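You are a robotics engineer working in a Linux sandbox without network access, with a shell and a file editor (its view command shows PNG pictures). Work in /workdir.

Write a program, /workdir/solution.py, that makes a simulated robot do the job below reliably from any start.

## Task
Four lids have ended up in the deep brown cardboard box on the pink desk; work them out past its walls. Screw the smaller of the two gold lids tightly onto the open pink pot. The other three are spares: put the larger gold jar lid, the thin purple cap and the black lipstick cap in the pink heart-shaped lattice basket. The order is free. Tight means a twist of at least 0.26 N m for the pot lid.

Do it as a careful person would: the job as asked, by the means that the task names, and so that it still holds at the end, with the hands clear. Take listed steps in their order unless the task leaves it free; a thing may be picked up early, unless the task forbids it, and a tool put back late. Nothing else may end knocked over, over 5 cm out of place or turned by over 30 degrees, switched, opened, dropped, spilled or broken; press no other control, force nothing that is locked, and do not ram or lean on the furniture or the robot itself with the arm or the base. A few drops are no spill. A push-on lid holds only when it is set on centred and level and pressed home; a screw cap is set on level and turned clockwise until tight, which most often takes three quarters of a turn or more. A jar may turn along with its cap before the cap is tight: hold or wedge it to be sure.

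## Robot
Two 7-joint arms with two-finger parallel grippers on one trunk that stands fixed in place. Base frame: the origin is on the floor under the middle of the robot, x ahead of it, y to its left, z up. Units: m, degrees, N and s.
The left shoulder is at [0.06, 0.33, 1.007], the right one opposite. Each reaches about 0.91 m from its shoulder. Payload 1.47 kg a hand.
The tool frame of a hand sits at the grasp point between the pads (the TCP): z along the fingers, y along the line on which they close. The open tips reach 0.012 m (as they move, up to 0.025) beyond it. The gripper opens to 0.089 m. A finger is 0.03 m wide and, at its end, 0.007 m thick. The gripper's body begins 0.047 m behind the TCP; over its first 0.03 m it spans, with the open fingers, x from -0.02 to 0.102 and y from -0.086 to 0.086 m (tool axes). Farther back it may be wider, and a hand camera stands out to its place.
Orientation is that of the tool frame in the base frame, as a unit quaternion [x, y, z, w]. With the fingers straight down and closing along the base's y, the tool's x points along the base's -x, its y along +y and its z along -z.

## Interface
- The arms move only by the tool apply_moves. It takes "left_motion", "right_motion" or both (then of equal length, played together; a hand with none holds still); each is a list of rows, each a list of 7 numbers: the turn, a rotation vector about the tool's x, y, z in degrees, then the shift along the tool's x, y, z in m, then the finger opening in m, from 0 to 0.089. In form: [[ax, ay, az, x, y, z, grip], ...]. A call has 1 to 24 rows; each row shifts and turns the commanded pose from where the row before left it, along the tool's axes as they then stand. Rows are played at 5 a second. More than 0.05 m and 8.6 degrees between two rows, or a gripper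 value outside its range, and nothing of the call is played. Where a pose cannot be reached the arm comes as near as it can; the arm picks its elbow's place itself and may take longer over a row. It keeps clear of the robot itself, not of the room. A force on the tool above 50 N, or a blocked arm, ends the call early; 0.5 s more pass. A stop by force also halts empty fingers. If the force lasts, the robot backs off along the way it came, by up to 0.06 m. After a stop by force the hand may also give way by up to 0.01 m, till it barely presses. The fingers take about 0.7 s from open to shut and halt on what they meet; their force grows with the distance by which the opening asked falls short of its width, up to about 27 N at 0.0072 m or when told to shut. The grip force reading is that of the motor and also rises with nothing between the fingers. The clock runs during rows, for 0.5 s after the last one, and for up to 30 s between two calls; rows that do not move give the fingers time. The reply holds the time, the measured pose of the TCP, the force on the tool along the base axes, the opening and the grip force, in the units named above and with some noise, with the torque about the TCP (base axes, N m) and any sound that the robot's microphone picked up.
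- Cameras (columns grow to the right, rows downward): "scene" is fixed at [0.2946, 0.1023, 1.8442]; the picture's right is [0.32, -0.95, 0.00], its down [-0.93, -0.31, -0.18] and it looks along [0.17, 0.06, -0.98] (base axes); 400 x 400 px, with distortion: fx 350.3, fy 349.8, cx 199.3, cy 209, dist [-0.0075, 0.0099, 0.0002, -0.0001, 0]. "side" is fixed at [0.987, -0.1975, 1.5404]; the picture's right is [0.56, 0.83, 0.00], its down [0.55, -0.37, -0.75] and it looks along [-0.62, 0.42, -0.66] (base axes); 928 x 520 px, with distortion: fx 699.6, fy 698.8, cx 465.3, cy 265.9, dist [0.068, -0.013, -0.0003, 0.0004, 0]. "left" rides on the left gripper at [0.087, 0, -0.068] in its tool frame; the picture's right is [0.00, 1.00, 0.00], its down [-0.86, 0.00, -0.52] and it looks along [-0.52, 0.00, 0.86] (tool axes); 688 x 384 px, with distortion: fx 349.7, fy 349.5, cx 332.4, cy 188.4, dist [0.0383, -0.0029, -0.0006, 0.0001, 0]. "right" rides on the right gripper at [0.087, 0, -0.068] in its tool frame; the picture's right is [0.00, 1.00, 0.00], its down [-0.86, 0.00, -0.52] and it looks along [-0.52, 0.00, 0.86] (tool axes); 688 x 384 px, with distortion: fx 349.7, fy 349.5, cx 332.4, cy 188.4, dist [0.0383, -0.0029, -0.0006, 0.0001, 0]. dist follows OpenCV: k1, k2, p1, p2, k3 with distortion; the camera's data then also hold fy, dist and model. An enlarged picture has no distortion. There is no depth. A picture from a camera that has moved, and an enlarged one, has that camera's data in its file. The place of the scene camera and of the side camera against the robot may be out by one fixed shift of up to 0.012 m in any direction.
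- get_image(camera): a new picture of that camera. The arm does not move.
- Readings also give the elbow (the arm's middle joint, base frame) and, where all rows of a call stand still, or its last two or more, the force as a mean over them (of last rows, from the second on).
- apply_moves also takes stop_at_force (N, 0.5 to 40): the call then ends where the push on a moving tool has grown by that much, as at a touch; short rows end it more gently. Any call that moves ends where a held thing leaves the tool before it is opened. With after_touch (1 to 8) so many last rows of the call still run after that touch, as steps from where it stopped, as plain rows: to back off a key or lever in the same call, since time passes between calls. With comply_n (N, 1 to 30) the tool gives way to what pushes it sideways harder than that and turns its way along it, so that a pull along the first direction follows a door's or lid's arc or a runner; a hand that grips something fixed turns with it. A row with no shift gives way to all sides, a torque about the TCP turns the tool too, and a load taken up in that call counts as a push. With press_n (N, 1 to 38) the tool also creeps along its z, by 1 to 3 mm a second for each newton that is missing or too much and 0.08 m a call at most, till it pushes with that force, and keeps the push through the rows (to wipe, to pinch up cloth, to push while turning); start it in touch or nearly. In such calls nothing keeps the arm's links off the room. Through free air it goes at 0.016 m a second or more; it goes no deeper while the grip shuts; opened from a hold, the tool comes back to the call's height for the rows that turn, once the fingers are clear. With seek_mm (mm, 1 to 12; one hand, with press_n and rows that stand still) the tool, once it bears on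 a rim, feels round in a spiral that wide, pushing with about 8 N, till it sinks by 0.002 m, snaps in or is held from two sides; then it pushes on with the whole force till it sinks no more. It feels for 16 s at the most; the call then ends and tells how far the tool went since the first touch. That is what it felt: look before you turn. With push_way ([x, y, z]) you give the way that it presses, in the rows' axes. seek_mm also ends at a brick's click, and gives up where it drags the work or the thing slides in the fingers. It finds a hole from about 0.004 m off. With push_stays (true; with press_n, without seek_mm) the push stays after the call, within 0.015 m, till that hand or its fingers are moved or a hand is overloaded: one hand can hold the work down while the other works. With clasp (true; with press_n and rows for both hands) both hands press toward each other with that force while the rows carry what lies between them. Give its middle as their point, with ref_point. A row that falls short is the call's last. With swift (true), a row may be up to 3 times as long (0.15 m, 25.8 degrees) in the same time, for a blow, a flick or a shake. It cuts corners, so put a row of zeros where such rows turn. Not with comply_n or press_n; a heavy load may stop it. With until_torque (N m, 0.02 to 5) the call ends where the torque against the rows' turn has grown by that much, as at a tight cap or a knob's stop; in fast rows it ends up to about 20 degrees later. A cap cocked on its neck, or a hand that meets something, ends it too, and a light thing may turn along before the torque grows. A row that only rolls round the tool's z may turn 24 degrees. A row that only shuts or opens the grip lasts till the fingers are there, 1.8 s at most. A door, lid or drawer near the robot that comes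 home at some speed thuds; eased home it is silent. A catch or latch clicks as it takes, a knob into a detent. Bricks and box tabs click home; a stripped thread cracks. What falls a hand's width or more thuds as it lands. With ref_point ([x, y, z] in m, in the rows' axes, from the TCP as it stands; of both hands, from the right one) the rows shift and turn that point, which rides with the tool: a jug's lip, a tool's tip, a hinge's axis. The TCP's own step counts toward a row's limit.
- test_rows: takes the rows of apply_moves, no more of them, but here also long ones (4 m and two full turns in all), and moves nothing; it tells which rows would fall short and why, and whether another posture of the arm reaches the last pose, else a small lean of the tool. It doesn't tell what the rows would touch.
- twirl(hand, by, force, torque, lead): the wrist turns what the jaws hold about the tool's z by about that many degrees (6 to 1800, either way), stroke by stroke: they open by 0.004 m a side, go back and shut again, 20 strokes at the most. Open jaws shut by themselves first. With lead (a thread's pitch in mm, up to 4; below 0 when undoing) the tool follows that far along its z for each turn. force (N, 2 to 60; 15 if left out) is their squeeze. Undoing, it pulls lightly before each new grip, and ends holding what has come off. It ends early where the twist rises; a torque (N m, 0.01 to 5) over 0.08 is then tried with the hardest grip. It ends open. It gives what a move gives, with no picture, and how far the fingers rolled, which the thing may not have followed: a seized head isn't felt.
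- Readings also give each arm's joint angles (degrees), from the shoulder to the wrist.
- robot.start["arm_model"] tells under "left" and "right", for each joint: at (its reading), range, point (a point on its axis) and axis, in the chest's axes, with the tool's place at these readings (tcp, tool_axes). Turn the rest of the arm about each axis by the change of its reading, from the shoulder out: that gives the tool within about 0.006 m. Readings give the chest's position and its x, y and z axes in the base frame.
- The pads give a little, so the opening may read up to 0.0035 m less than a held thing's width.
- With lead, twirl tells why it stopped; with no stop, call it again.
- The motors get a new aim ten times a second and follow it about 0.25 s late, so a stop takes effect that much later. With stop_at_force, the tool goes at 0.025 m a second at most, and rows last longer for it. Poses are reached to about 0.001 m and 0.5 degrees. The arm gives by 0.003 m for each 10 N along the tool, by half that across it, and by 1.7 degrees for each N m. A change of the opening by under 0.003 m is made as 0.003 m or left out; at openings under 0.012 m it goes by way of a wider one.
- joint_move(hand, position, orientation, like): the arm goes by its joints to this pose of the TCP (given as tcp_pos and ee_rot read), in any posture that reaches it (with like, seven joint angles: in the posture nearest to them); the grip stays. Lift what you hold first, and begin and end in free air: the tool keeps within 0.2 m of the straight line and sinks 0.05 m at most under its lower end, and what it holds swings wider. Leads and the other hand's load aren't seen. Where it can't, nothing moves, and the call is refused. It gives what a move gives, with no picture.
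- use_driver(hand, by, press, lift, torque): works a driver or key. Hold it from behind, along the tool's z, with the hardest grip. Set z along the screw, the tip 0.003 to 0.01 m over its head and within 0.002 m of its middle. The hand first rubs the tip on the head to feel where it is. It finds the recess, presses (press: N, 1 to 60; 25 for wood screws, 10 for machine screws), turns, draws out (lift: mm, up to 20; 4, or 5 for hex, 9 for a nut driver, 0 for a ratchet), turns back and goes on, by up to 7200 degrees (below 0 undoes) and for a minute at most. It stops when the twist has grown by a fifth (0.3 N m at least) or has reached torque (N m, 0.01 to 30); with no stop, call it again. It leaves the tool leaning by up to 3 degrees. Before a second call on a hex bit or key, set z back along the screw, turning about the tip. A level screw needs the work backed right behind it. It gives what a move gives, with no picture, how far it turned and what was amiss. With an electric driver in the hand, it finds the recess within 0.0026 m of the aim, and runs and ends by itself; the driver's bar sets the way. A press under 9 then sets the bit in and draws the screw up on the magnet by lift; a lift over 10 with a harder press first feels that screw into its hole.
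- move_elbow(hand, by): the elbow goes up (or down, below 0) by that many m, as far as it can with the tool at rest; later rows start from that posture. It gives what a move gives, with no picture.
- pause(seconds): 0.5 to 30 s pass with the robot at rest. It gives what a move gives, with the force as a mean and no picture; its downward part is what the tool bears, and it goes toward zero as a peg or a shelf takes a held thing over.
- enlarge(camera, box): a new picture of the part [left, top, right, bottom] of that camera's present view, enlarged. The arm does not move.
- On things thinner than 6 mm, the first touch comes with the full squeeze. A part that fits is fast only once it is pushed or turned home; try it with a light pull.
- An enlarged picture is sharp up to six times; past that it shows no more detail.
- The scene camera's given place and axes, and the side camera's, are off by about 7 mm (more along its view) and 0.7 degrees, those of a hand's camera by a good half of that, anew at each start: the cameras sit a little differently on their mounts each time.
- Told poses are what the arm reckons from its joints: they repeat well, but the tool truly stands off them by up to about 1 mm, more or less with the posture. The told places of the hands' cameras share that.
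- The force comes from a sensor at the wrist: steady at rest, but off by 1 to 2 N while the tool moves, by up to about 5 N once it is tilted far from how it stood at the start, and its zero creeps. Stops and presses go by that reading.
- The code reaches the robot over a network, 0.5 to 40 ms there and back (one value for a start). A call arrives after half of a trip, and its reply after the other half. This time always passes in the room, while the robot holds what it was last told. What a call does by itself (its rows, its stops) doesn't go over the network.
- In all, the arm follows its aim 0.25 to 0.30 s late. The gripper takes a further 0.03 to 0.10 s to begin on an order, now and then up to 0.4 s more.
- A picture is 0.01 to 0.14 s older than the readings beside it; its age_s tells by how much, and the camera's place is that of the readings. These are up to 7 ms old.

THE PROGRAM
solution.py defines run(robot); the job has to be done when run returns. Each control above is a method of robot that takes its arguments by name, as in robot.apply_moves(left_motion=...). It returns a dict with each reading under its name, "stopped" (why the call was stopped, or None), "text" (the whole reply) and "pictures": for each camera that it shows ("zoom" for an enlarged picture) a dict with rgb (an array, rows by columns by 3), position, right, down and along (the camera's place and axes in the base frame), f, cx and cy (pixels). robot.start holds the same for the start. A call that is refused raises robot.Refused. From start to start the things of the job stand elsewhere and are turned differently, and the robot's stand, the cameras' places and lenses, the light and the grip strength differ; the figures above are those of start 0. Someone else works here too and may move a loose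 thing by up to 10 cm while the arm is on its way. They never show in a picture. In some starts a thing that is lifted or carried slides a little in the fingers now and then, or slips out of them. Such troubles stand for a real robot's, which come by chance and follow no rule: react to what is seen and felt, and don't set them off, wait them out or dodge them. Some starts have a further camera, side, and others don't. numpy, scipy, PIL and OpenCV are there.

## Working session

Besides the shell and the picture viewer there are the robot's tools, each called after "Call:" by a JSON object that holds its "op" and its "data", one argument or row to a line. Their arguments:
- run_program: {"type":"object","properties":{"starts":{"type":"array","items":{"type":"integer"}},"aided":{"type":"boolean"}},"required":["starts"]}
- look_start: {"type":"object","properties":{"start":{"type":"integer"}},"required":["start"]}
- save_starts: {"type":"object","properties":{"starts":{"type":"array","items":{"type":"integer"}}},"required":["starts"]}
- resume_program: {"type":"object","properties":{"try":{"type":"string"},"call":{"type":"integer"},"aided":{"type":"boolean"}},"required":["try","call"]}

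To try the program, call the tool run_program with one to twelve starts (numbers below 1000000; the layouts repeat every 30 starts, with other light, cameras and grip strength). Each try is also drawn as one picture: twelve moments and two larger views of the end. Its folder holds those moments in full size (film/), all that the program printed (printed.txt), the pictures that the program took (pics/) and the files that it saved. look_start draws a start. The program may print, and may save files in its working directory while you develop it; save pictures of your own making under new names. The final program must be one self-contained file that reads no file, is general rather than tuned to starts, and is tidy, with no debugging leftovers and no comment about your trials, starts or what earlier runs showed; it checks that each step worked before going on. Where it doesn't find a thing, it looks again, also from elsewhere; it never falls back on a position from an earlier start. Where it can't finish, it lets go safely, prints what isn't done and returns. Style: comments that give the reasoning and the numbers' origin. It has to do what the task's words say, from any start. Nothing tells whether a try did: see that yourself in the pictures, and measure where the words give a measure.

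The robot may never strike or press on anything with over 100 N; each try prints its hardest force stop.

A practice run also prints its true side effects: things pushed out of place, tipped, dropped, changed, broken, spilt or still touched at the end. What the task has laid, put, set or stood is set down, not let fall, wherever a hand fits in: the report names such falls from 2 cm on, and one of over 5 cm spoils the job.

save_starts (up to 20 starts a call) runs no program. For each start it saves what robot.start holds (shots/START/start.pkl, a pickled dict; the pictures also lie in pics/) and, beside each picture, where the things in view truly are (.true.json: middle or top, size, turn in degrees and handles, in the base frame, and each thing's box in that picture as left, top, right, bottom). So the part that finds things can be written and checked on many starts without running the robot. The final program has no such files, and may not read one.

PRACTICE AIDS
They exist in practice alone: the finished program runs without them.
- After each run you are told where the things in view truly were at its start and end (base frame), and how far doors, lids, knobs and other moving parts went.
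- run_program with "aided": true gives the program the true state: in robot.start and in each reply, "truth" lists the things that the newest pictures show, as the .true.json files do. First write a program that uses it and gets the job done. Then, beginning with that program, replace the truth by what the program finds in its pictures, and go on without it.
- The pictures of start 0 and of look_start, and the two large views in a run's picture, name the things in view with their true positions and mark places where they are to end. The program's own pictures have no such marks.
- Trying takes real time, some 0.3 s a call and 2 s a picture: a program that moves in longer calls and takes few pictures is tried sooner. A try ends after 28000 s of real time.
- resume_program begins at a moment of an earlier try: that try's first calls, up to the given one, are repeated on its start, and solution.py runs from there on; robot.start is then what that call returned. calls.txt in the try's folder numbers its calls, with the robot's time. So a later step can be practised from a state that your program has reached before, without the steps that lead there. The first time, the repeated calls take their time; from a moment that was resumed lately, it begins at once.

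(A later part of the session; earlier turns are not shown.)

```bash
cd /workdir; ls; ls dev dev/src; wc -l dev/src/*; cat dev/src/00_head.py dev/src/10_geometry.py dev/src/15_shapes.py
```

```text
dev
pics
runs
shots
solution.py
start0
dev:
E.pkl
E2.pkl
collect_tail.py
data.py
geo.py
lib0.py
m.png
m_left.png
m_right.png
m_scene.png
m_side.png
mont.py
src
summ.py
t1.py
t_basket.py
t_box.py
t_cal.py
t_fine.py
vis.py

dev/src:
00_head.py
10_geometry.py
15_shapes.py
20_picture.py
25_find.py
40_arm.py
   12 dev/src/00_head.py
   49 dev/src/10_geometry.py
  144 dev/src/15_shapes.py
  129 dev/src/20_picture.py
  136 dev/src/25_find.py
   93 dev/src/40_arm.py
  563 total
"""Take four lids out of a cardboard box: one is screwed onto its pot, three go into a basket."""

import functools
import itertools
from dataclasses import dataclass

import cv2
import numpy as np
from scipy import ndimage
from scipy.optimize import least_squares
from scipy.spatial.distance import cdist
from scipy.spatial.transform import Rotation
# ---------------------------------------------------------------------------- geometry

UP = np.array([0.0, 0.0, 1.0])
FINGERS_DOWN = np.diag([-1.0, 1.0, -1.0])


def turn(axis, degrees):
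    return Rotation.from_euler(axis, degrees, degrees=True).as_matrix()


def unit(v):
    return v / np.linalg.norm(v, axis=-1, keepdims=True)


def bearing(v):
    return np.degrees(np.arctan2(v[1], v[0]))


def heading(degrees):
    return turn("z", degrees)[:, 0]


def wrap(degrees):
    return (degrees + 180.0) % 360.0 - 180.0


def at_height(point, z):
    return np.array([point[0], point[1], z])


def apart(a, b):
    """Level distance between two points."""
    return float(np.hypot(a[0] - b[0], a[1] - b[1]))


def hand_rotation(yaw, lean=0.0, roll=0.0):
    """At yaw 0 the hand's camera is on the robot's side; a lean above 0 raises the camera's side."""
    return turn("z", yaw) @ FINGERS_DOWN @ turn("y", lean) @ turn("x", roll)


def yaw_between(rot_a, rot_b):
    """The part of the turn from one orientation to another that goes round the vertical."""
    quat = Rotation.from_matrix(rot_b @ rot_a.T).as_quat()
    return wrap(2 * np.degrees(np.arctan2(quat[2], quat[3])))


def line(a, b, step):
    a, b = np.asarray(a, float), np.asarray(b, float)
    return np.linspace(a, b, int(np.linalg.norm(b - a) / step) + 2)
# ---------------------------------------------------------------------------- the things and the hand


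@dataclass(eq=False)
class Solid:
    """A round or square prism of known size; `centre` and `axes` (z along it) say where it is."""

    name: str
    colour: str
    radius: float
    length: float
    corners: np.ndarray = None
    centre: np.ndarray = None
    axes: np.ndarray = None

    def __post_init__(self):
        if self.corners is None:
            angles = np.linspace(0, 2 * np.pi, 24, endpoint=False)
            self.corners = self.radius * np.c_[np.cos(angles), np.sin(angles)]

    @property
    def flat(self):
        return self.length < self.radius

    @property
    def lying(self):
        return abs(self.axes[2, 2]) < 0.5

    def local(self, points):
        return (points - self.centre) @ self.axes

    def surface(self):
        """Points on both rims and half way between them, in its own axes."""
        return np.vstack([np.c_[self.corners, np.full(len(self.corners), z * self.length)] for z in (-0.5, 0, 0.5)])

    def gap(self, points):
        """Distance of each point from the solid, below zero inside it."""
        local = self.local(points)
        return outside(np.hypot(local[..., 0], local[..., 1]) - self.radius, np.abs(local[..., 2]) - self.length / 2)


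def outside(a, b):
    """Signed distance from a corner, given the signed distances from its two faces."""
    return np.hypot(np.maximum(a, 0), np.maximum(b, 0)) + np.minimum(np.maximum(a, b), 0)


class Box(Solid):
    """The cardboard box: 0.18 x 0.24 x 0.09 m outside, of 4 mm card."""

    HALF = np.array([0.09, 0.12])
    CARD = 0.004

    def __init__(self):
        super().__init__("box", "brown", 0.15, 0.09, self.HALF * [[1, 1], [-1, 1], [-1, -1], [1, -1]])

    def inset(self, points):
        """How far each point lies inside the walls, seen from above."""
        return -outside(*np.moveaxis(np.abs(self.local(points)[..., :2]) - self.HALF + self.CARD, -1, 0))

    def gap(self, points):
        return outside(np.abs(self.inset(points) + self.CARD / 2) - self.CARD / 2,
                       points[..., 2] - self.centre[2] - self.length / 2)


class Basket:
    """The lattice basket, long along its own y; `centre` is the middle of its foot. Its end walls are
    low, and its long walls rise from their height in half an ellipse with a solid rim."""

    INNER = np.array([0.042, 0.0725])
    OUTER = np.array([0.049, 0.077])
    END_HEIGHT = 0.075
    ARCH_RISE = 0.056
    FLOOR = 0.004
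    name = "basket"
    centre = axes = None

    def local(self, points):
        return (points - self.centre) @ self.axes

    def inset(self, points):
        return -outside(*np.moveaxis(np.abs(self.local(points)[..., :2]) - self.INNER, -1, 0))

    def gap(self, points):
        x, y, z = np.moveaxis(self.local(points), -1, 0)
        x, y, rise = np.abs(x), np.abs(y), np.maximum(z - self.END_HEIGHT, 0)
        past_arch = (np.hypot(y / self.OUTER[1], rise / self.ARCH_RISE) - 1) * self.ARCH_RISE
        long_walls = outside(np.maximum(self.INNER[0] - x, x - self.OUTER[0]), past_arch)
        end_walls = outside(np.maximum(self.INNER[1] - y, y - self.OUTER[1]),
                            np.maximum(x - self.OUTER[0], z - self.END_HEIGHT))
        return np.minimum(long_walls, end_walls)

    def edges(self):
        """Points on the edges of its rims and of its floor, and the way each edge runs there."""
        angle = np.radians(np.linspace(15, 165, 21))
        arch = np.c_[0 * angle, self.OUTER[1] * np.cos(angle), self.END_HEIGHT + self.ARCH_RISE * np.sin(angle)]
        curves = []
        for x, y in (self.INNER, self.OUTER, -self.INNER, -self.OUTER):
            curves += [arch + [x, 0, 0], line([-0.036, y, self.END_HEIGHT], [0.036, y, self.END_HEIGHT], 0.008)]
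        for x, y in (self.INNER + 0.001, -self.INNER - 0.001):
            curves += [line([x, -0.06, self.FLOOR], [x, 0.06, self.FLOOR], 0.008),
                       line([-0.036, y, self.FLOOR], [0.036, y, self.FLOOR], 0.008)]
        return np.vstack(curves), unit(np.vstack([np.gradient(curve, axis=0) for curve in curves]))

    def lattice(self):
        """Points spread over its four walls."""
        return np.array([[x, y, z] for x in (-0.045, 0.045) for y in (-0.05, -0.017, 0.017, 0.05) for z in (0.02, 0.06, 0.1)]
                        + [[x, y, z] for x in (-0.02, 0.02) for y in (-0.075, 0.075) for z in (0.02, 0.055)])


def linkage(opening):
    """The fingers ride on 55 mm links hinged 35 mm beside the tool's axis, 91 mm behind the TCP.
    Gives the links' angle and the tool z of the fingertips, which reach further as they shut."""
    angle = np.arccos((opening / 2 - 0.009) / 0.055)
    return angle, 0.055 * np.sin(angle) - 0.030


def slab(outline, half, across):
    """Points on an outline of (sideways, z) corners, drawn out by +-half along tool axis `across`."""
    edge = np.vstack([line(a, b, 0.006)[:-1] for a, b in zip(outline, outline[1:] + outline[:1])])
    return np.vstack([np.insert(edge, across, offset, axis=1) for offset in line(-half, half, 0.009)])


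@functools.cache
def finger_shape(opening):
    """The finger on the tool's +y side with its link, as measured in the hand's own pictures."""
    angle, tip = linkage(opening)
    pad = opening / 2
    joint = (0.041 + 0.055 * np.cos(angle), tip - 0.058)
    knuckle = (0.035 + 0.056 * np.cos(angle - 0.445), 0.056 * np.sin(angle - 0.445) - 0.091)
    finger = [(pad, tip), (pad + 0.007, tip), (pad + 0.007, tip - 0.009), (pad + 0.0135, tip - 0.009),
              (pad + 0.016, tip - 0.045), joint, (pad, tip - 0.045)]
    return np.vstack([slab(finger, 0.016, 0), slab([joint, knuckle, (0.04, -0.094)], 0.007, 0)])


@functools.cache
def hand_shape(opening):
    """Points on the whole hand in tool axes: fingers, body, camera, its stalk and the plug opposite."""
    finger = finger_shape(opening)
    body = [(-0.023, -0.047), (0.023, -0.047), (0.0375, -0.15), (-0.0375, -0.15)]
    camera = [(0.080, -0.078), (0.104, -0.064), (0.115, -0.085), (0.092, -0.098)]
    stalk = [(0.035, -0.115), (0.085, -0.086)]
    plug = [(-0.03, -0.081), (-0.059, -0.081), (-0.059, -0.118)]
    return np.vstack([finger, finger * [1, -1, 1], slab(body, 0.052, 1), slab(camera, 0.013, 1),
                      slab(stalk, 0.005, 1), slab(plug, 0.02, 1)])
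```

```bash
cd /workdir; cat dev/src/20_picture.py dev/src/25_find.py
```

```text
# ---------------------------------------------------------------------------- pictures


class Picture:
    """A camera picture that maps between pixels and the base frame."""

    def __init__(self, data):
        self.rgb = np.ascontiguousarray(data["rgb"], np.uint8)
        self.focal = np.array([data["f"], data.get("fy", data["f"])])
        self.middle = np.array([data["cx"], data["cy"]])
        self.lens = np.array(data.get("dist", np.zeros(5)), float)
        self.told = (np.array(data["position"], float),
                     Rotation.from_matrix(np.array([data["right"], data["down"], data["along"]]).T).as_matrix())
        self.place, self.axes = self.told
        self.hidden = np.zeros(self.rgb.shape[:2], np.uint8)
        self.maps = {}

    def correct(self, error):
        """Apply a mounting error: a shift (m) and a turn (rad), both in the camera's own axes."""
        place, axes = self.told
        self.place, self.axes = place + axes @ error[:3], axes @ Rotation.from_rotvec(error[3:]).as_matrix()
        return self

    def hide(self, points):
        """Leave out the part of the picture that a convex body (a finger) covers."""
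        ahead = points[(points - self.place) @ self.axes[:, 2] > 0.03]
        hull = cv2.convexHull(self.pixels(ahead).round().astype(np.int32))
        cv2.fillConvexPoly(self.hidden, hull, 1)
        cv2.polylines(self.hidden, [hull], True, 1, 14)

    def pixels(self, points):
        local = (points - self.place) @ self.axes
        # Far outside the picture the lens formula folds back, so such points are held at its border.
        x, y = np.moveaxis(np.clip(local[..., :2] / np.maximum(local[..., 2:], 1e-3), -1.5, 1.5), -1, 0)
        k1, k2, p1, p2, k3 = self.lens
        r2 = x * x + y * y
        radial = 1 + r2 * (k1 + r2 * (k2 + r2 * k3))
        return np.stack([x * radial + 2 * p1 * x * y + p2 * (r2 + 2 * x * x),
                         y * radial + 2 * p2 * x * y + p1 * (r2 + 2 * y * y)], -1) * self.focal + self.middle

    def own_rays(self, pixels):
        matrix = np.array([[self.focal[0], 0, self.middle[0]], [0, self.focal[1], self.middle[1]], [0, 0, 1]])
        flat = cv2.undistortPoints(np.asarray(pixels, float).reshape(-1, 1, 2), matrix, self.lens)[:, 0]
        return unit(np.c_[flat, np.ones(len(flat))])

    def on_level(self, pixels, z):
        rays = self.own_rays(pixels) @ self.axes.T
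        return self.place + rays * ((z - self.place[2]) / rays[:, 2:])

    def size_of(self, length, point):
        return length * self.focal[0] / max((point - self.place) @ self.axes[:, 2], 0.05)

    def sample(self, kind, pixels):
        """The map of this kind at these pixels; NaN where the picture shows nothing."""
        if kind not in self.maps:
            self.maps[kind] = np.where(self.hidden, np.nan, colour_map(self.rgb, kind)).astype(np.float32)
        return ndimage.map_coordinates(self.maps[kind], [pixels[..., 1], pixels[..., 0]], order=1, cval=np.nan)


def colour_map(rgb, kind):
    """How unlike the named colour each pixel is. The ratios red/green and blue/green, as logarithms,
    hardly change in a shadow; the numbers are those of each thing's paint in neutral light."""
    red, green, blue = np.moveaxis(np.log(cv2.GaussianBlur(rgb.astype(np.float32), (0, 0), 0.8) + 6), -1, 0)
    reddish, bluish = red - green, blue - green
    if kind == "gold":  # a highlight washes the yellow out, but no card is that bright
        return bluish + 1.0 - 1.2 * np.clip(green - np.log(170), 0, np.maximum(-bluish, 0) * 2)
    if kind == "brown":
        return np.hypot(reddish - 0.22, np.maximum(bluish + 0.4, 0))
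    if kind == "purple":
        return np.hypot(np.maximum(np.abs(reddish - 0.2) - 0.05, 0), np.minimum(bluish - 0.45, 0))
    if kind == "black":
        return np.hypot(np.hypot(reddish - 0.08, bluish), 0.6 * np.maximum(red - np.log(70), 0))
    if kind == "white":
        return np.hypot(np.hypot(reddish - 0.03, bluish + 0.08), 0.5 * np.minimum(green - np.log(130), 0))
    if kind == "pink":
        return np.hypot(np.minimum(reddish - 0.3, 0), np.minimum(bluish - 0.0, 0))
    return np.exp(green) if kind == "green" else green


def shared_features(pictures, middle):
    """Match features between each two pictures. All are first redrawn as the level through `middle`
    would look from straight above, so that one feature has the same look and nearly the same place in all."""
    step = 0.001
    plan = level_grid(middle, 0.36, step).reshape(-1, 721, 3)
    sift = cv2.SIFT_create(contrastThreshold=0.015)
    features = []
    for picture in pictures:
        view = picture.sample("green", picture.pixels(plan))
        clear = cv2.erode(np.isfinite(view).astype(np.uint8), np.ones((13, 13)))
        keys = sift.detect(np.nan_to_num(view).clip(0, 255).astype(np.uint8), clear)
        keys = [cv2.KeyPoint(*pt, size, 0, 0, octave) for pt, size, octave in {(k.pt, k.size, k.octave) for k in keys}]
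        keys, looks = sift.compute(np.nan_to_num(view).clip(0, 255).astype(np.uint8), keys)
        if len(keys) > 10:
            # OpenCV's SIFT reports its points a quarter of a pixel too far right and down.
            places = plan[0, 0] + np.array([[k.pt[0] - 0.25, k.pt[1] - 0.25, 0] for k in keys]) * step
            features.append((picture, places, picture.own_rays(picture.pixels(places)), looks))
    pairs = []
    for (a, places_a, rays_a, looks_a), (b, places_b, rays_b, looks_b) in itertools.combinations(features, 2):
        unlike = cdist(looks_a, looks_b) + 1000 * (cdist(places_a, places_b) > NEAR)
        best, second = np.sort(unlike, axis=1)[:, :2].T
        good = (best < 0.8 * second) & (best < LIM)
        pairs.append((a, b, rays_a[good], rays_b[unlike.argmin(1)[good]]))
    return pairs

NEAR=.08;LIM=280
def mounting_error(pictures, middle):
    """How a hand camera truly sits on its mount, from the rule that the rays to one feature must meet.
    Gives the error and the number of matches that agree with it."""
    pairs = shared_features([picture.correct(np.zeros(6)) for picture in pictures], middle)
    # The unknowns count in units of their told spread: first the mount's, then each arm pose's.
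    spread = np.repeat([[0.003, 0.005]] + [[0.0004, 0.0007]] * len(pictures), 3, axis=1)

    def misses(unknowns):
        errors = unknowns.reshape(-1, 6) * spread
        for picture, own in zip(pictures, errors[1:]):
            picture.correct(errors[0] + own)
        found = [np.zeros(0)]
        for a, b, rays_a, rays_b in pairs:
            base = unit(b.place - a.place)
            across_a, across_b = np.cross(base, rays_a @ a.axes.T), np.cross(base, rays_b @ b.axes.T)
            found.append(a.focal[0] * np.cross(across_a, across_b) @ base / np.sqrt((across_a**2 + across_b**2).sum(1)))
        return np.concatenate(found)

    unknowns = np.zeros(spread.size)
    for scale in (8.0, 4.0, 2.0, 1.0, 0.7, 0.5, 0.5):  # pixels; false matches lose their weight step by step
        weight = 1 / (1 + (misses(unknowns) / scale) ** 2) / min(scale, 1.0)
        unknowns = least_squares(lambda u: np.r_[weight * misses(u), u], unknowns, method="lm").x
    agreeing = int((np.abs(misses(unknowns)) < 1).sum())
    return unknowns[:6] * spread[0], agreeing, len(misses(unknowns))
# ---------------------------------------------------------------------------- finding things
# A pose is a row of five numbers: x, y, z of the middle, then the yaw and the tilt of the axis in degrees.


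def pose_axes(poses):
    return Rotation.from_euler("ZY", poses[..., 3:5], degrees=True).as_matrix()


def put(thing, pose):
    thing.centre, thing.axes = pose[:3].copy(), pose_axes(pose)


def outline_score(pictures, solid, poses, width, sharp=False, end_only=False):
    """For each pose, how much more the solid's colour shows just inside its outline than just outside:
    the mean round the outline and over the pictures, from -1 to 1. `width` is how far it looks, in m."""
    axes = pose_axes(poses)
    corners = np.c_[solid.corners, np.zeros(len(solid.corners))]
    following = np.roll(corners, -1, axis=0)
    outward = unit(np.cross(following - corners, UP))
    shares = (np.arange(48 // len(corners)) + 0.5)[:, None, None, None] / (48 // len(corners))
    total = 0.0
    for picture in pictures:
        eye = np.einsum("nj,njk->nk", picture.place - poses[:, :3], axes)
        # A side that faces the camera adds its far edge to the outline, any other side its near edge.
        facing = eye @ outward.T > (corners * outward).sum(1)
        way = np.where(eye[:, 2:] > 0, 1.0, -1.0)
        levels = np.repeat(np.where(facing & (not end_only), -way, way) * solid.length / 2, 2, axis=1)
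        ring = np.stack([corners, following], 1).reshape(-1, 3) + levels[..., None] * UP
        start = picture.pixels(poses[:, None, :3] + np.einsum("njk,nmk->nmj", axes, ring))
        run = np.roll(start, -1, axis=1) - start
        length = np.linalg.norm(run, axis=-1)
        out = run[..., ::-1] * [-1, 1] * (way / np.maximum(length, 1e-9))[..., None]
        spots = start + shares * run
        wide = out * max(1.5, picture.size_of(max(width, 0.0025), poses[:, :3].mean(0)))
        contrast = np.tanh((picture.sample(solid.colour, spots + wide) - picture.sample(solid.colour, spots - wide)) / 0.35)
        if sharp:
            contrast = contrast + np.sqrt(np.abs(picture.sample("green", spots + out) - picture.sample("green", spots - out)) / 40 + 0.05)
        total += (np.nan_to_num(contrast).mean(0) * length).sum(1) / (length.sum(1) + 1e-9)
    return total / len(pictures)


def climb(score, pose, steps, finest=0.0002):
    """Improve a pose by trying its neighbours, in ever smaller steps. Gives the pose and its score."""
    steps = np.array(steps, float)
    around = np.array(list(itertools.product(*[(0, -1, 1) if step else (0,) for step in steps])))
    while True:
        for _ in range(8):
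            scores = score(pose + around * steps, steps[:3].max())
            pose = pose + around[scores.argmax()] * steps
            if scores.argmax() == 0:
                break
        if steps[:3].max() <= finest:
            return pose, scores.max()
        steps /= 2


def search(score, poses, steps, finest=0.0002, tries=3):
    """Score all the poses, refine the best few that lie well apart, and give them best first."""
    if not len(poses):
        return []
    scores = np.concatenate([score(poses[k:k + 1000], max(steps[:3])) for k in range(0, len(poses), 1000)])
    found = []
    while len(found) < tries and np.isfinite(scores.max()):
        pose = poses[scores.argmax()]
        found.append(climb(score, pose, steps, finest))
        scores[np.linalg.norm(poses[:, :3] - pose[:3], axis=1) < 3 * max(steps[:3])] = -np.inf
    return sorted(found, key=lambda hit: -hit[1])


def level_grid(middle, reach, step):
    offsets = np.arange(-round(reach / step), round(reach / step) + 1) * step
    return np.array(middle) + np.stack(np.meshgrid(offsets, offsets, [0.0]), -1).reshape(-1, 3)


def coloured(pictures, kind, points, limit):
    """Which of the points show this colour in at least half of the pictures that show them at all."""
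    unlike = np.array([picture.sample(kind, picture.pixels(points)) for picture in pictures])
    return (unlike < limit).sum(0) >= np.maximum(np.isfinite(unlike).sum(0) / 2, 1)


def turned(points, yaws, tilt=0.0):
    return np.vstack([np.c_[points, np.tile([yaw, tilt], (len(points), 1))] for yaw in yaws])


def spot_box(pictures, box):
    """Look for the box anywhere in front of the robot, at any usual table height."""
    points = np.vstack([level_grid([0.6, 0, z], 0.6, 0.025) for z in np.arange(0.66, 1.0, 0.04)])
    points = points[coloured(pictures, "brown", points, 0.2)]
    # It stands on the pink desk, so most of a ring round it is pink.
    ring = 0.2 * np.array([heading(angle) for angle in range(0, 360, 30)]) - box.length / 2 * UP
    points = points[coloured(pictures, "pink", points[:, None] + ring, 0.1).mean(1) > 0.4]
    return search(functools.partial(outline_score, pictures, box), turned(points, range(0, 180, 15)),
                  [0.016, 0.016, 0.016, 8, 0], finest=0.004)


def edge_score(pictures, basket, poses, width):
    """For each pose, how much more the brightness changes across the basket's edges than along them.
    Its pink is the desk's, so it is told by its long clean edges among the short ones of the lattice."""
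    points, ways = basket.edges()
    axes = pose_axes(poses)
    total = 0.0
    for picture in pictures:
        spots, ahead = (picture.pixels(poses[:, None, :3] + np.einsum("njk,mk->nmj", axes, p))
                        for p in (points, points + 0.001 * ways))
        along = unit(ahead - spots + 1e-9) * max(1.2, picture.size_of(width, poses[:, :3].mean(0)))
        change = [np.tanh(np.abs(picture.sample("light", spots + way) - picture.sample("light", spots - way)) / 0.3)
                  for way in (along[..., ::-1] * [-1, 1], along)]
        total += np.nan_to_num(change[0] - change[1]).mean(1)
    return total / len(pictures)


def spot_basket(pictures, basket, middle, reach):
    """Places near `middle` where pink lattice shows all over the basket's walls, best first."""
    textures = []
    for picture in pictures:
        blur = picture.size_of(0.004, middle)
        light = colour_map(picture.rgb, "light")
        busy = np.minimum(np.abs(light - cv2.GaussianBlur(light, (0, 0), blur)) / 0.1, 1)
        pink = colour_map(cv2.GaussianBlur(picture.rgb, (0, 0), blur), "pink") < 0.1
        textures.append(np.where(picture.hidden, np.nan, cv2.GaussianBlur(busy * pink, (0, 0), 1.5 * blur)))

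    def texture(points):
        values = np.array([ndimage.map_coordinates(t, np.moveaxis(p.pixels(points)[..., ::-1], -1, 0), order=0, cval=np.nan)
                           for p, t in zip(pictures, textures)])
        return np.nansum(values, axis=0) / (np.isfinite(values).sum(0) + 0.5)

    def lattice_score(poses, _width):
        return texture(poses[:, None, :3] + np.einsum("njk,mk->nmj", pose_axes(poses), basket.lattice())).mean(1)

    places = level_grid(middle, reach, 0.015)
    places = places[texture(places + 0.05 * UP) > 0.05]
    found = []
    for pose, rough in search(lattice_score, turned(places, range(0, 180, 20)), [0.016, 0.016, 0, 10, 0], 0.004, tries=5):
        near = turned(level_grid(pose[:3], 0.018, 0.003), pose[3] + np.arange(-15, 16, 5))
        found += [(*h, rough, pose) for h in search(functools.partial(edge_score, pictures, basket), near, [0.002, 0.002, 0, 2, 0])[:1]]
    return sorted(found, key=lambda hit: -hit[1])
```

```bash
cd /workdir; cat dev/src/40_arm.py dev/data.py dev/collect_tail.py
```

```text
# ---------------------------------------------------------------------------- one arm

MAX_ROWS = 24
# The hand camera in the tool frame: its place, and its right, down and viewing axes as columns.
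CAMERA_PLACE = np.array([0.087, 0.0, -0.068])
CAMERA_AXES = np.array([[0.0, -0.856, -0.517], [1.0, 0.0, 0.0], [0.0, -0.517, 0.856]])


def blend(start, goal, yaw, step, step_degrees):
    """Poses along a straight line that go round the vertical by `yaw`, which may be the long way."""
    (pos_a, rot_a), (pos_b, rot_b) = start, goal
    rest = Rotation.from_matrix(rot_a.T @ turn("z", -yaw) @ rot_b).as_rotvec()
    angle = np.hypot(yaw, np.degrees(np.linalg.norm(rest)))
    count = int(max(np.linalg.norm(pos_b - pos_a) / step, angle / step_degrees)) + 1
    return [(pos_a + s * (pos_b - pos_a), turn("z", s * yaw) @ rot_a @ Rotation.from_rotvec(s * rest).as_matrix())
            for s in np.arange(1, count + 1) / count]


class Arm:
    def __init__(self, cell, name):
        self.cell, self.robot, self.name = cell, cell.robot, name
        model = self.robot.start["arm_model"][name]
        self.shoulder = np.add(self.robot.start["chest position"], model["point"][0])
        self.roll_sign = np.sign(np.dot(model["axis"][6], model["tool_axes"][2]))
        self.grip = 0.089

    def read(self, what):
        return self.cell.reading[f"{self.name}_{what}"]

    @property
    def pos(self):
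        return np.array(self.read("tcp_pos"))

    @property
    def rot(self):
        return Rotation.from_quat(self.read("ee_rot")).as_matrix()

    def rows(self, poses):
        rows = []
        for (pos_a, rot_a), (pos_b, rot_b) in zip([(self.pos, self.rot)] + poses, poses):
            spin = Rotation.from_matrix(rot_a.T @ rot_b).as_rotvec(degrees=True)
            rows.append([*spin.tolist(), *(rot_a.T @ (pos_b - pos_a)).tolist(), float(self.grip)])
        return rows

    def play(self, rows, **options):
        while rows:
            self.cell.reading = self.robot.apply_moves(**{self.name + "_motion": rows[:MAX_ROWS]}, **options)
            if self.cell.reading["stopped"]:
                return self.cell.reading["stopped"]
            rows = rows[MAX_ROWS:]
        return None

    def legs(self, stops, long_way=False):
        """(start, goal, yaw) for each stop, each round the side that leaves the wrist most room."""
        legs, start, roll = [], (self.pos, self.rot), self.read("joint angles")[6]
        for goal in stops:
            yaw = yaw_between(start[1], goal[1])
            swing = wrap(bearing(goal[0] - self.shoulder) - bearing(start[0] - self.shoulder))
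            if abs(yaw) > 20:
                ways = sorted((yaw, yaw - 360 * np.sign(yaw)), key=lambda y: abs(roll - self.roll_sign * (y - swing)))
                yaw = ways[long_way]
            roll -= self.roll_sign * (yaw - swing)
            legs.append((start, goal, yaw))
            start = goal
        return legs

    def route(self, stops):
        for long_way in (False, True):
            legs = self.legs(stops, long_way)
            poses = [pose for leg in legs for pose in blend(*leg, 1.0, 60.0)]
            reply = self.robot.test_rows(**{self.name + "_motion": self.rows(poses)})
            if not reply.get(self.name + " hand would fall short"):
                return legs
        return None

    def over(self, pos, rot, height):
        stops = [(at_height(self.pos, height), self.rot)] if self.pos[2] < height - 0.003 else []
        return stops + ([(at_height(pos, height), rot)] if pos[2] < height else []) + [(pos, rot)]

    def travel(self, pos, rot, height):
        legs = self.route(self.over(pos, rot, height))
        if legs is None:
            return False
        poses = [pose for leg in legs for pose in blend(*leg, 0.04, 8.0)]
        return self.play(self.rows(poses + poses[-1:] * 2)) is None

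    def viewpoint(self, target, distance, picture_up, slant, back=0.0):
        """The tool pose from which the camera sees the target in the middle of its picture."""
        out = bearing(target - self.shoulder)
        axes = turn("z", picture_up) @ turn("y", slant) @ np.array([[0, -1.0, 0], [-1.0, 0, 0], [0, 0, -1.0]])
        axes = turn("z", out) @ turn("y", -back) @ turn("z", -out) @ axes
        rot = Rotation.from_matrix(axes @ CAMERA_AXES.T).as_matrix()
        return target - distance * axes[:, 2] - rot @ CAMERA_PLACE, rot
import glob,json,cv2,numpy as np,pickle,os,sys,types
def src(*names):
    m=types.ModuleType('s');sys.modules['s']=m
    txt='\n'.join(open(f).read() for f in sorted(glob.glob('/workdir/dev/src/*.py')) if not names or any(n in f for n in names))
    open('/tmp/built.py','w').write(txt)
    exec(compile(txt,'/tmp/built.py','exec'),m.__dict__);return m
def pic(f):
    c=json.load(open(f[:-4]+'.json'));c['rgb']=cv2.imread(f)[:,:,::-1].copy();return c
RUNS=sorted(glob.glob('/workdir/runs/01[45]_start*'),key=lambda d:int(d.split('start')[-1]))
def views(d,cam): return [pic(f) for f in sorted(glob.glob(f'{d}/pics/*_{cam}.png')) if not os.path.basename(f).startswith('000')]
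def truth(s):
    T={}
    for f in glob.glob(f'/workdir/shots/{s%30}/pics/*.true.json'):
        for t in json.load(open(f))['things']: T[t['name']]=np.array(t.get('centre',t.get('top')))
    box=T['marker cap']-[-.045,.06,0];box[2]=.775
    o=lambda x,y,z:box+[x,y,z]
    return dict(box=box,basket=o(.093,.367,0),jar=o(.025,.05,.011),lid=o(.03,-.06,.011),black=o(-.035,0,.025),purple=o(-.045,.06,.0335),pot=T['rose balm pot'])
def plane(p,o,u,v,n,m,res):
    a,b=np.meshgrid((np.arange(n)-n/2)*res,(np.arange(m)-m/2)*res)
    uv=p.pixels(np.array(o)+a[...,None]*np.array(u)+b[...,None]*np.array(v)).astype(np.float32)
    im=cv2.remap(p.rgb[:,:,::-1].copy(),uv[...,0],uv[...,1],cv2.INTER_CUBIC)
    k=int(round(.01/res))
    for i in range(n//2%k,n,k):
        for j in range(m//2%k,m,k): im[j-1:j+1,i-1:i+1]=(0,255,0)
    cv2.drawMarker(im,(n//2,m//2),(255,0,0),0,15)
    return im
def calibrated(S,d,cam):
    E=pickle.load(open('/workdir/dev/E.pkl','rb'));out=[]
    for v in views(d,cam):
        p=S.Picture(v);place,axes=p.told;rot=axes@S.CAMERA_AXES.T;pos=place-rot@S.CAMERA_PLACE
        p.correct(E[d,cam])
        for side in(1,-1): p.hide(pos+(S.finger_shape(.089)*[1,side,1])@rot.T)
        out.append(p)
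    return out

class Cell:
    def __init__(s, robot):
        s.robot=robot; s.reading=robot.start
def run(robot):
    cell=Cell(robot)
    L,R=Arm(cell,'left'),Arm(cell,'right')
    T={t['name']:t for t in robot.start['truth']}
    for cam in ('scene','side','right','left'):
        if all(k in T for k in ('lattice basket','rose balm pot','marker cap')): break
        try: T.update({t['name']:t for t in robot.get_image(camera=cam)['truth']})
        except robot.Refused: pass
    box=np.array(T['marker cap']['centre'])-[-.045,.06,0];box[2]=.82
    basket=box+[.093,.367,0];pot=np.array(T['rose balm pot']['centre'])
    print(box,basket,pot)
    def view(arm,target,dist,side,slant,roll=0):
        for back in (0,10,20,30,40):
            out=bearing(target-arm.shoulder)
            p,rot=arm.viewpoint(target,dist,out+side,slant,back)
            ok=arm.travel(p,rot,1.0)
            if ok: break
        print(arm.name,np.round(target,3),dist,side,slant,'back',back,ok,np.round((arm.pos-p)*1000,1),arm.read('joint angles'),arm.read('elbow'),cell.reading['time'])
        robot.get_image(camera=arm.name)
    L.travel(at_height(L.shoulder+[.3,0,0],1.15),hand_rotation(0),1.0)
    for arm,target in ((R,box-[.04,0,0]),(L,(box+basket)/2)):
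        home=arm.pos,arm.rot
        for side,slant,dist in ((-70,-15,.34),(-70,25,.34),(0,0,.36),(70,25,.34),(70,-15,.34)):
            view(arm,target,dist,side,slant)
        if arm is R:
            view(arm,box,.27,0,0); view(arm,at_height(pot,.82),.26,0,0)
        else:
            view(arm,basket,.29,0,0); view(arm,basket,.29,60,-10); view(arm,box,.29,0,0)
        arm.travel(at_height(arm.shoulder+[.3,0,0],1.15),hand_rotation(180),1.0)
```

View /workdir/start0/pics/000_side.png

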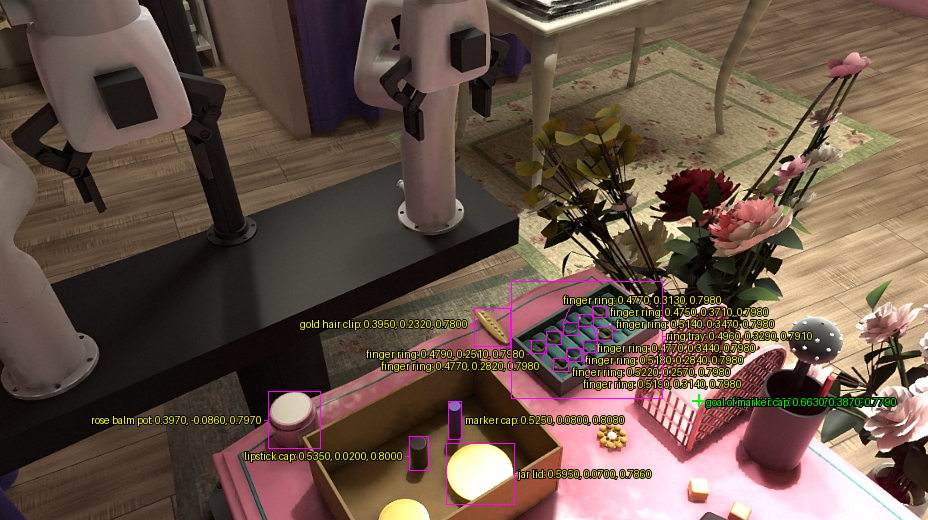

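```bash
cd /workdir; ls runs; ls runs/013*; ls runs/013*/pics | head -30; cat dev/lib0.py; cat dev/t_fine.py
```

```text
003_start0
004_start0
005_start0
006_start0
007_start0
008_start0
009_start0
010_start0
011_start0
012_start0
013_start0
014_start1
014_start10
015_start0
015_start14
015_start2
015_start22
015_start29
015_start3
015_start4
015_start5
015_start6
015_start7
calls.txt
film
film.png
l0.pkl
l1.pkl
pics
printed.txt
side.pkl
solution.py
035_right.json
035_right.png
037_left.json
037_left.png
040_left.json
040_left.png
042_side.json
042_side.png
045_right.json
045_right.png
049_right.json
049_right.png
import numpy as np, pickle, time
from scipy.spatial.transform import Rotation as Rot
DOWN=np.diag([-1.,1,-1])
def Rz(d): return Rot.from_euler('z',d,degrees=True).as_matrix()
def Ry(d): return Rot.from_euler('y',d,degrees=True).as_matrix()
def Rx(d): return Rot.from_euler('x',d,degrees=True).as_matrix()
class B:
    def __init__(s,robot):
        s.r=robot; s.last=robot.start; s.n=0; s.grip={h:robot.start[h+'_gripper_width'] for h in('left','right')}
    def pose(s,h):
        return np.array(s.last[h+'_tcp_pos']),Rot.from_quat(s.last[h+'_ee_rot']).as_matrix()
    def rows(s,h,p,R,g,step=0.04,ang=8):
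        p0,R0=s.pose(h); p=np.array(p,float)
        rv=Rot.from_matrix(R0.T@R).as_rotvec(degrees=True)
        n=int(max(1,np.ceil(np.linalg.norm(p-p0)/step),np.ceil(np.linalg.norm(rv)/ang)))
        out=[];Rc=R0
        for i in range(n):
            out.append([*(rv/n),*(Rc.T@(p-p0)/n),g]); Rc=Rc@Rot.from_rotvec(rv/n,degrees=True).as_matrix()
        return [[float(v) for v in r] for r in out]
    def go(s,h,p,R=None,g=None,step=0.04,ang=8,hold=0,**k):
        if R is None: R=s.pose(h)[1]
        if g is not None: s.grip[h]=g
        rows=s.rows(h,p,R,min(0.089,s.grip[h]),step,ang)+[[0,0,0,0,0,0,min(0.089,s.grip[h])]]*hold
        while rows:
            s.last=s.r.apply_moves(**{h+'_motion':rows[:24]},**k); rows=rows[24:]
            if s.last['stopped']: break
        q,Q=s.pose(h)
        print(h,'go',np.round(p,4),'err',np.round((q-p)*1000,1),round(np.degrees(Rot.from_matrix(Q.T@R).magnitude()),1),'stop',s.last['stopped'],'F',s.last[h+'_wrist_force'],'T',s.last[h+'_wrist_torque'],'w',s.last[h+'_gripper_width'],s.last[h+'_gripper_force'],'J',s.last[h+'_joint angles'],'t',s.last['time'],list(s.last.get('pictures',{})))
        return s.last
    def snap(s,cam,name,box=None):
        r=s.r.get_image(camera=cam) if box is None else s.r.enlarge(camera=cam,box=box)
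        pickle.dump((r,s.last),open(name+'.pkl','wb'))
        return r
def look(cam_pos,target,xhint):
    """tool pose that puts the hand camera at cam_pos looking at target; xhint: picture's up"""
    a=np.array(target,float)-cam_pos;a/=np.linalg.norm(a)
    d=-np.array(xhint,float);d-=a*(d@a);d/=np.linalg.norm(d);r=np.cross(d,a)
    C=np.array([[0,1,0],[-.856,0,-.517],[-.517,0,.856]]).T
    R=np.c_[r,d,a]@np.linalg.inv(C);R=Rot.from_matrix(R).as_matrix()
    return np.array(cam_pos)-R@[.087,0,-.068],R
def show(r,h,tag=''):
    extra=[l for l in r['text'].split('\n') if not l.startswith(('left_','right_','chest','time'))]
    print(tag,'p',r[h+'_tcp_pos'],'F',r[h+'_wrist_force'],'T',r[h+'_wrist_torque'],'w',r[h+'_gripper_width'],r[h+'_gripper_force'],'J7',r[h+'_joint angles'][6],'stop',r['stopped'],extra,'t',r['time'])
def tr(b,cam,names):
    r=b.r.get_image(camera=cam)
    for t in r['truth']:
        if any(n in t['name'] for n in names): print('   truth',t)
def yaws(b,cam):
    r=b.r.get_image(camera=cam)
    return [(t['name'][:4],t['centre'],t['yaw'],t['tilt']) for t in r['truth'] if t['name'] in('pot lid','rose balm pot')]
def brief(r,h):
    ex=[l[:90] for l in r['text'].split('\n') if not l.startswith(('left_','right_','chest','time','left joints','right joints'))]
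    return f"p {r[h+'_tcp_pos']} F {r[h+'_wrist_force']} T {r[h+'_wrist_torque']} w {r[h+'_gripper_width']} J7 {r[h+'_joint angles'][6]} {ex}"
import sys,time;sys.path.insert(0,'/workdir/dev')
from data import *
from functools import partial
np.set_printoptions(suppress=True,linewidth=200,precision=1)
S=src()
TH=dict(jar=S.Solid('jar','gold',.041,.014),lid=S.Solid('lid','gold',.0305,.014),black=S.Solid('b','black',.011,.042),purple=S.Solid('p','purple',.008,.059),pot=S.Solid('pot','white',.0235,0.))
D=[(int(d.split('start')[-1]),calibrated(S,d,'right'),calibrated(S,d,'left')) for d in RUNS]
for mode in ('sil','top','both'):
  E={}
  for s,R,L in D:
    T=truth(s);T['pot']=T['pot']+[0,0,.022]
    for tag,P in(('R',R[5:6]),('L',L[7:]),('o',R[2:3]),('o',R[0:1]),('o',R[4:5])):
        p,sc=S.climb(partial(S.outline_score,P,S.Box()),np.r_[T['box']+[.01,-.01,.055],3,0],[.008,.008,.008,4,0])
        off=p[:3]-T['box']-[0,0,.045];E.setdefault('box'+tag,[]).append(off*1000)
        for n,t in TH.items():
            Q=P
            if n=='pot':
                if tag!='R':continue
                Q=R[6:7]
            def sc(poses,w,sharp=False):
                return np.mean([S.outline_score(Q,t,poses,w,sharp,e) for e in dict(sil=[0],top=[1],both=[0,1])[mode]],0)
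            g=S.level_grid(T[n],.03,.004);g=g[S.coloured(Q,t.colour,g+[0,0,t.length/2],.6 if t.colour=='gold' else .25)]
            p,s0=S.search(sc,S.turned(g,[0]),[.003,.003,0,0,0],tries=2)[0]
            p,s1=S.search(partial(sc,sharp=True),S.turned(S.level_grid(p[:3],.003,.001),[0]),[.0005,.0005,0,0,0],tries=1)[0]
            E.setdefault(n+tag,[]).append(np.r_[(p[:2]-T[n][:2])*1000,s0*10])
  print(mode)
  for n,e in sorted(E.items()):
    if mode!='sil' and n[:3] in('box','pot'):continue
    e=np.array(e);print('  ',n,'mean',e.mean(0),'std',e.std(0),'max',abs(e).max(0),'min',e[:,2].min().round(1))
```

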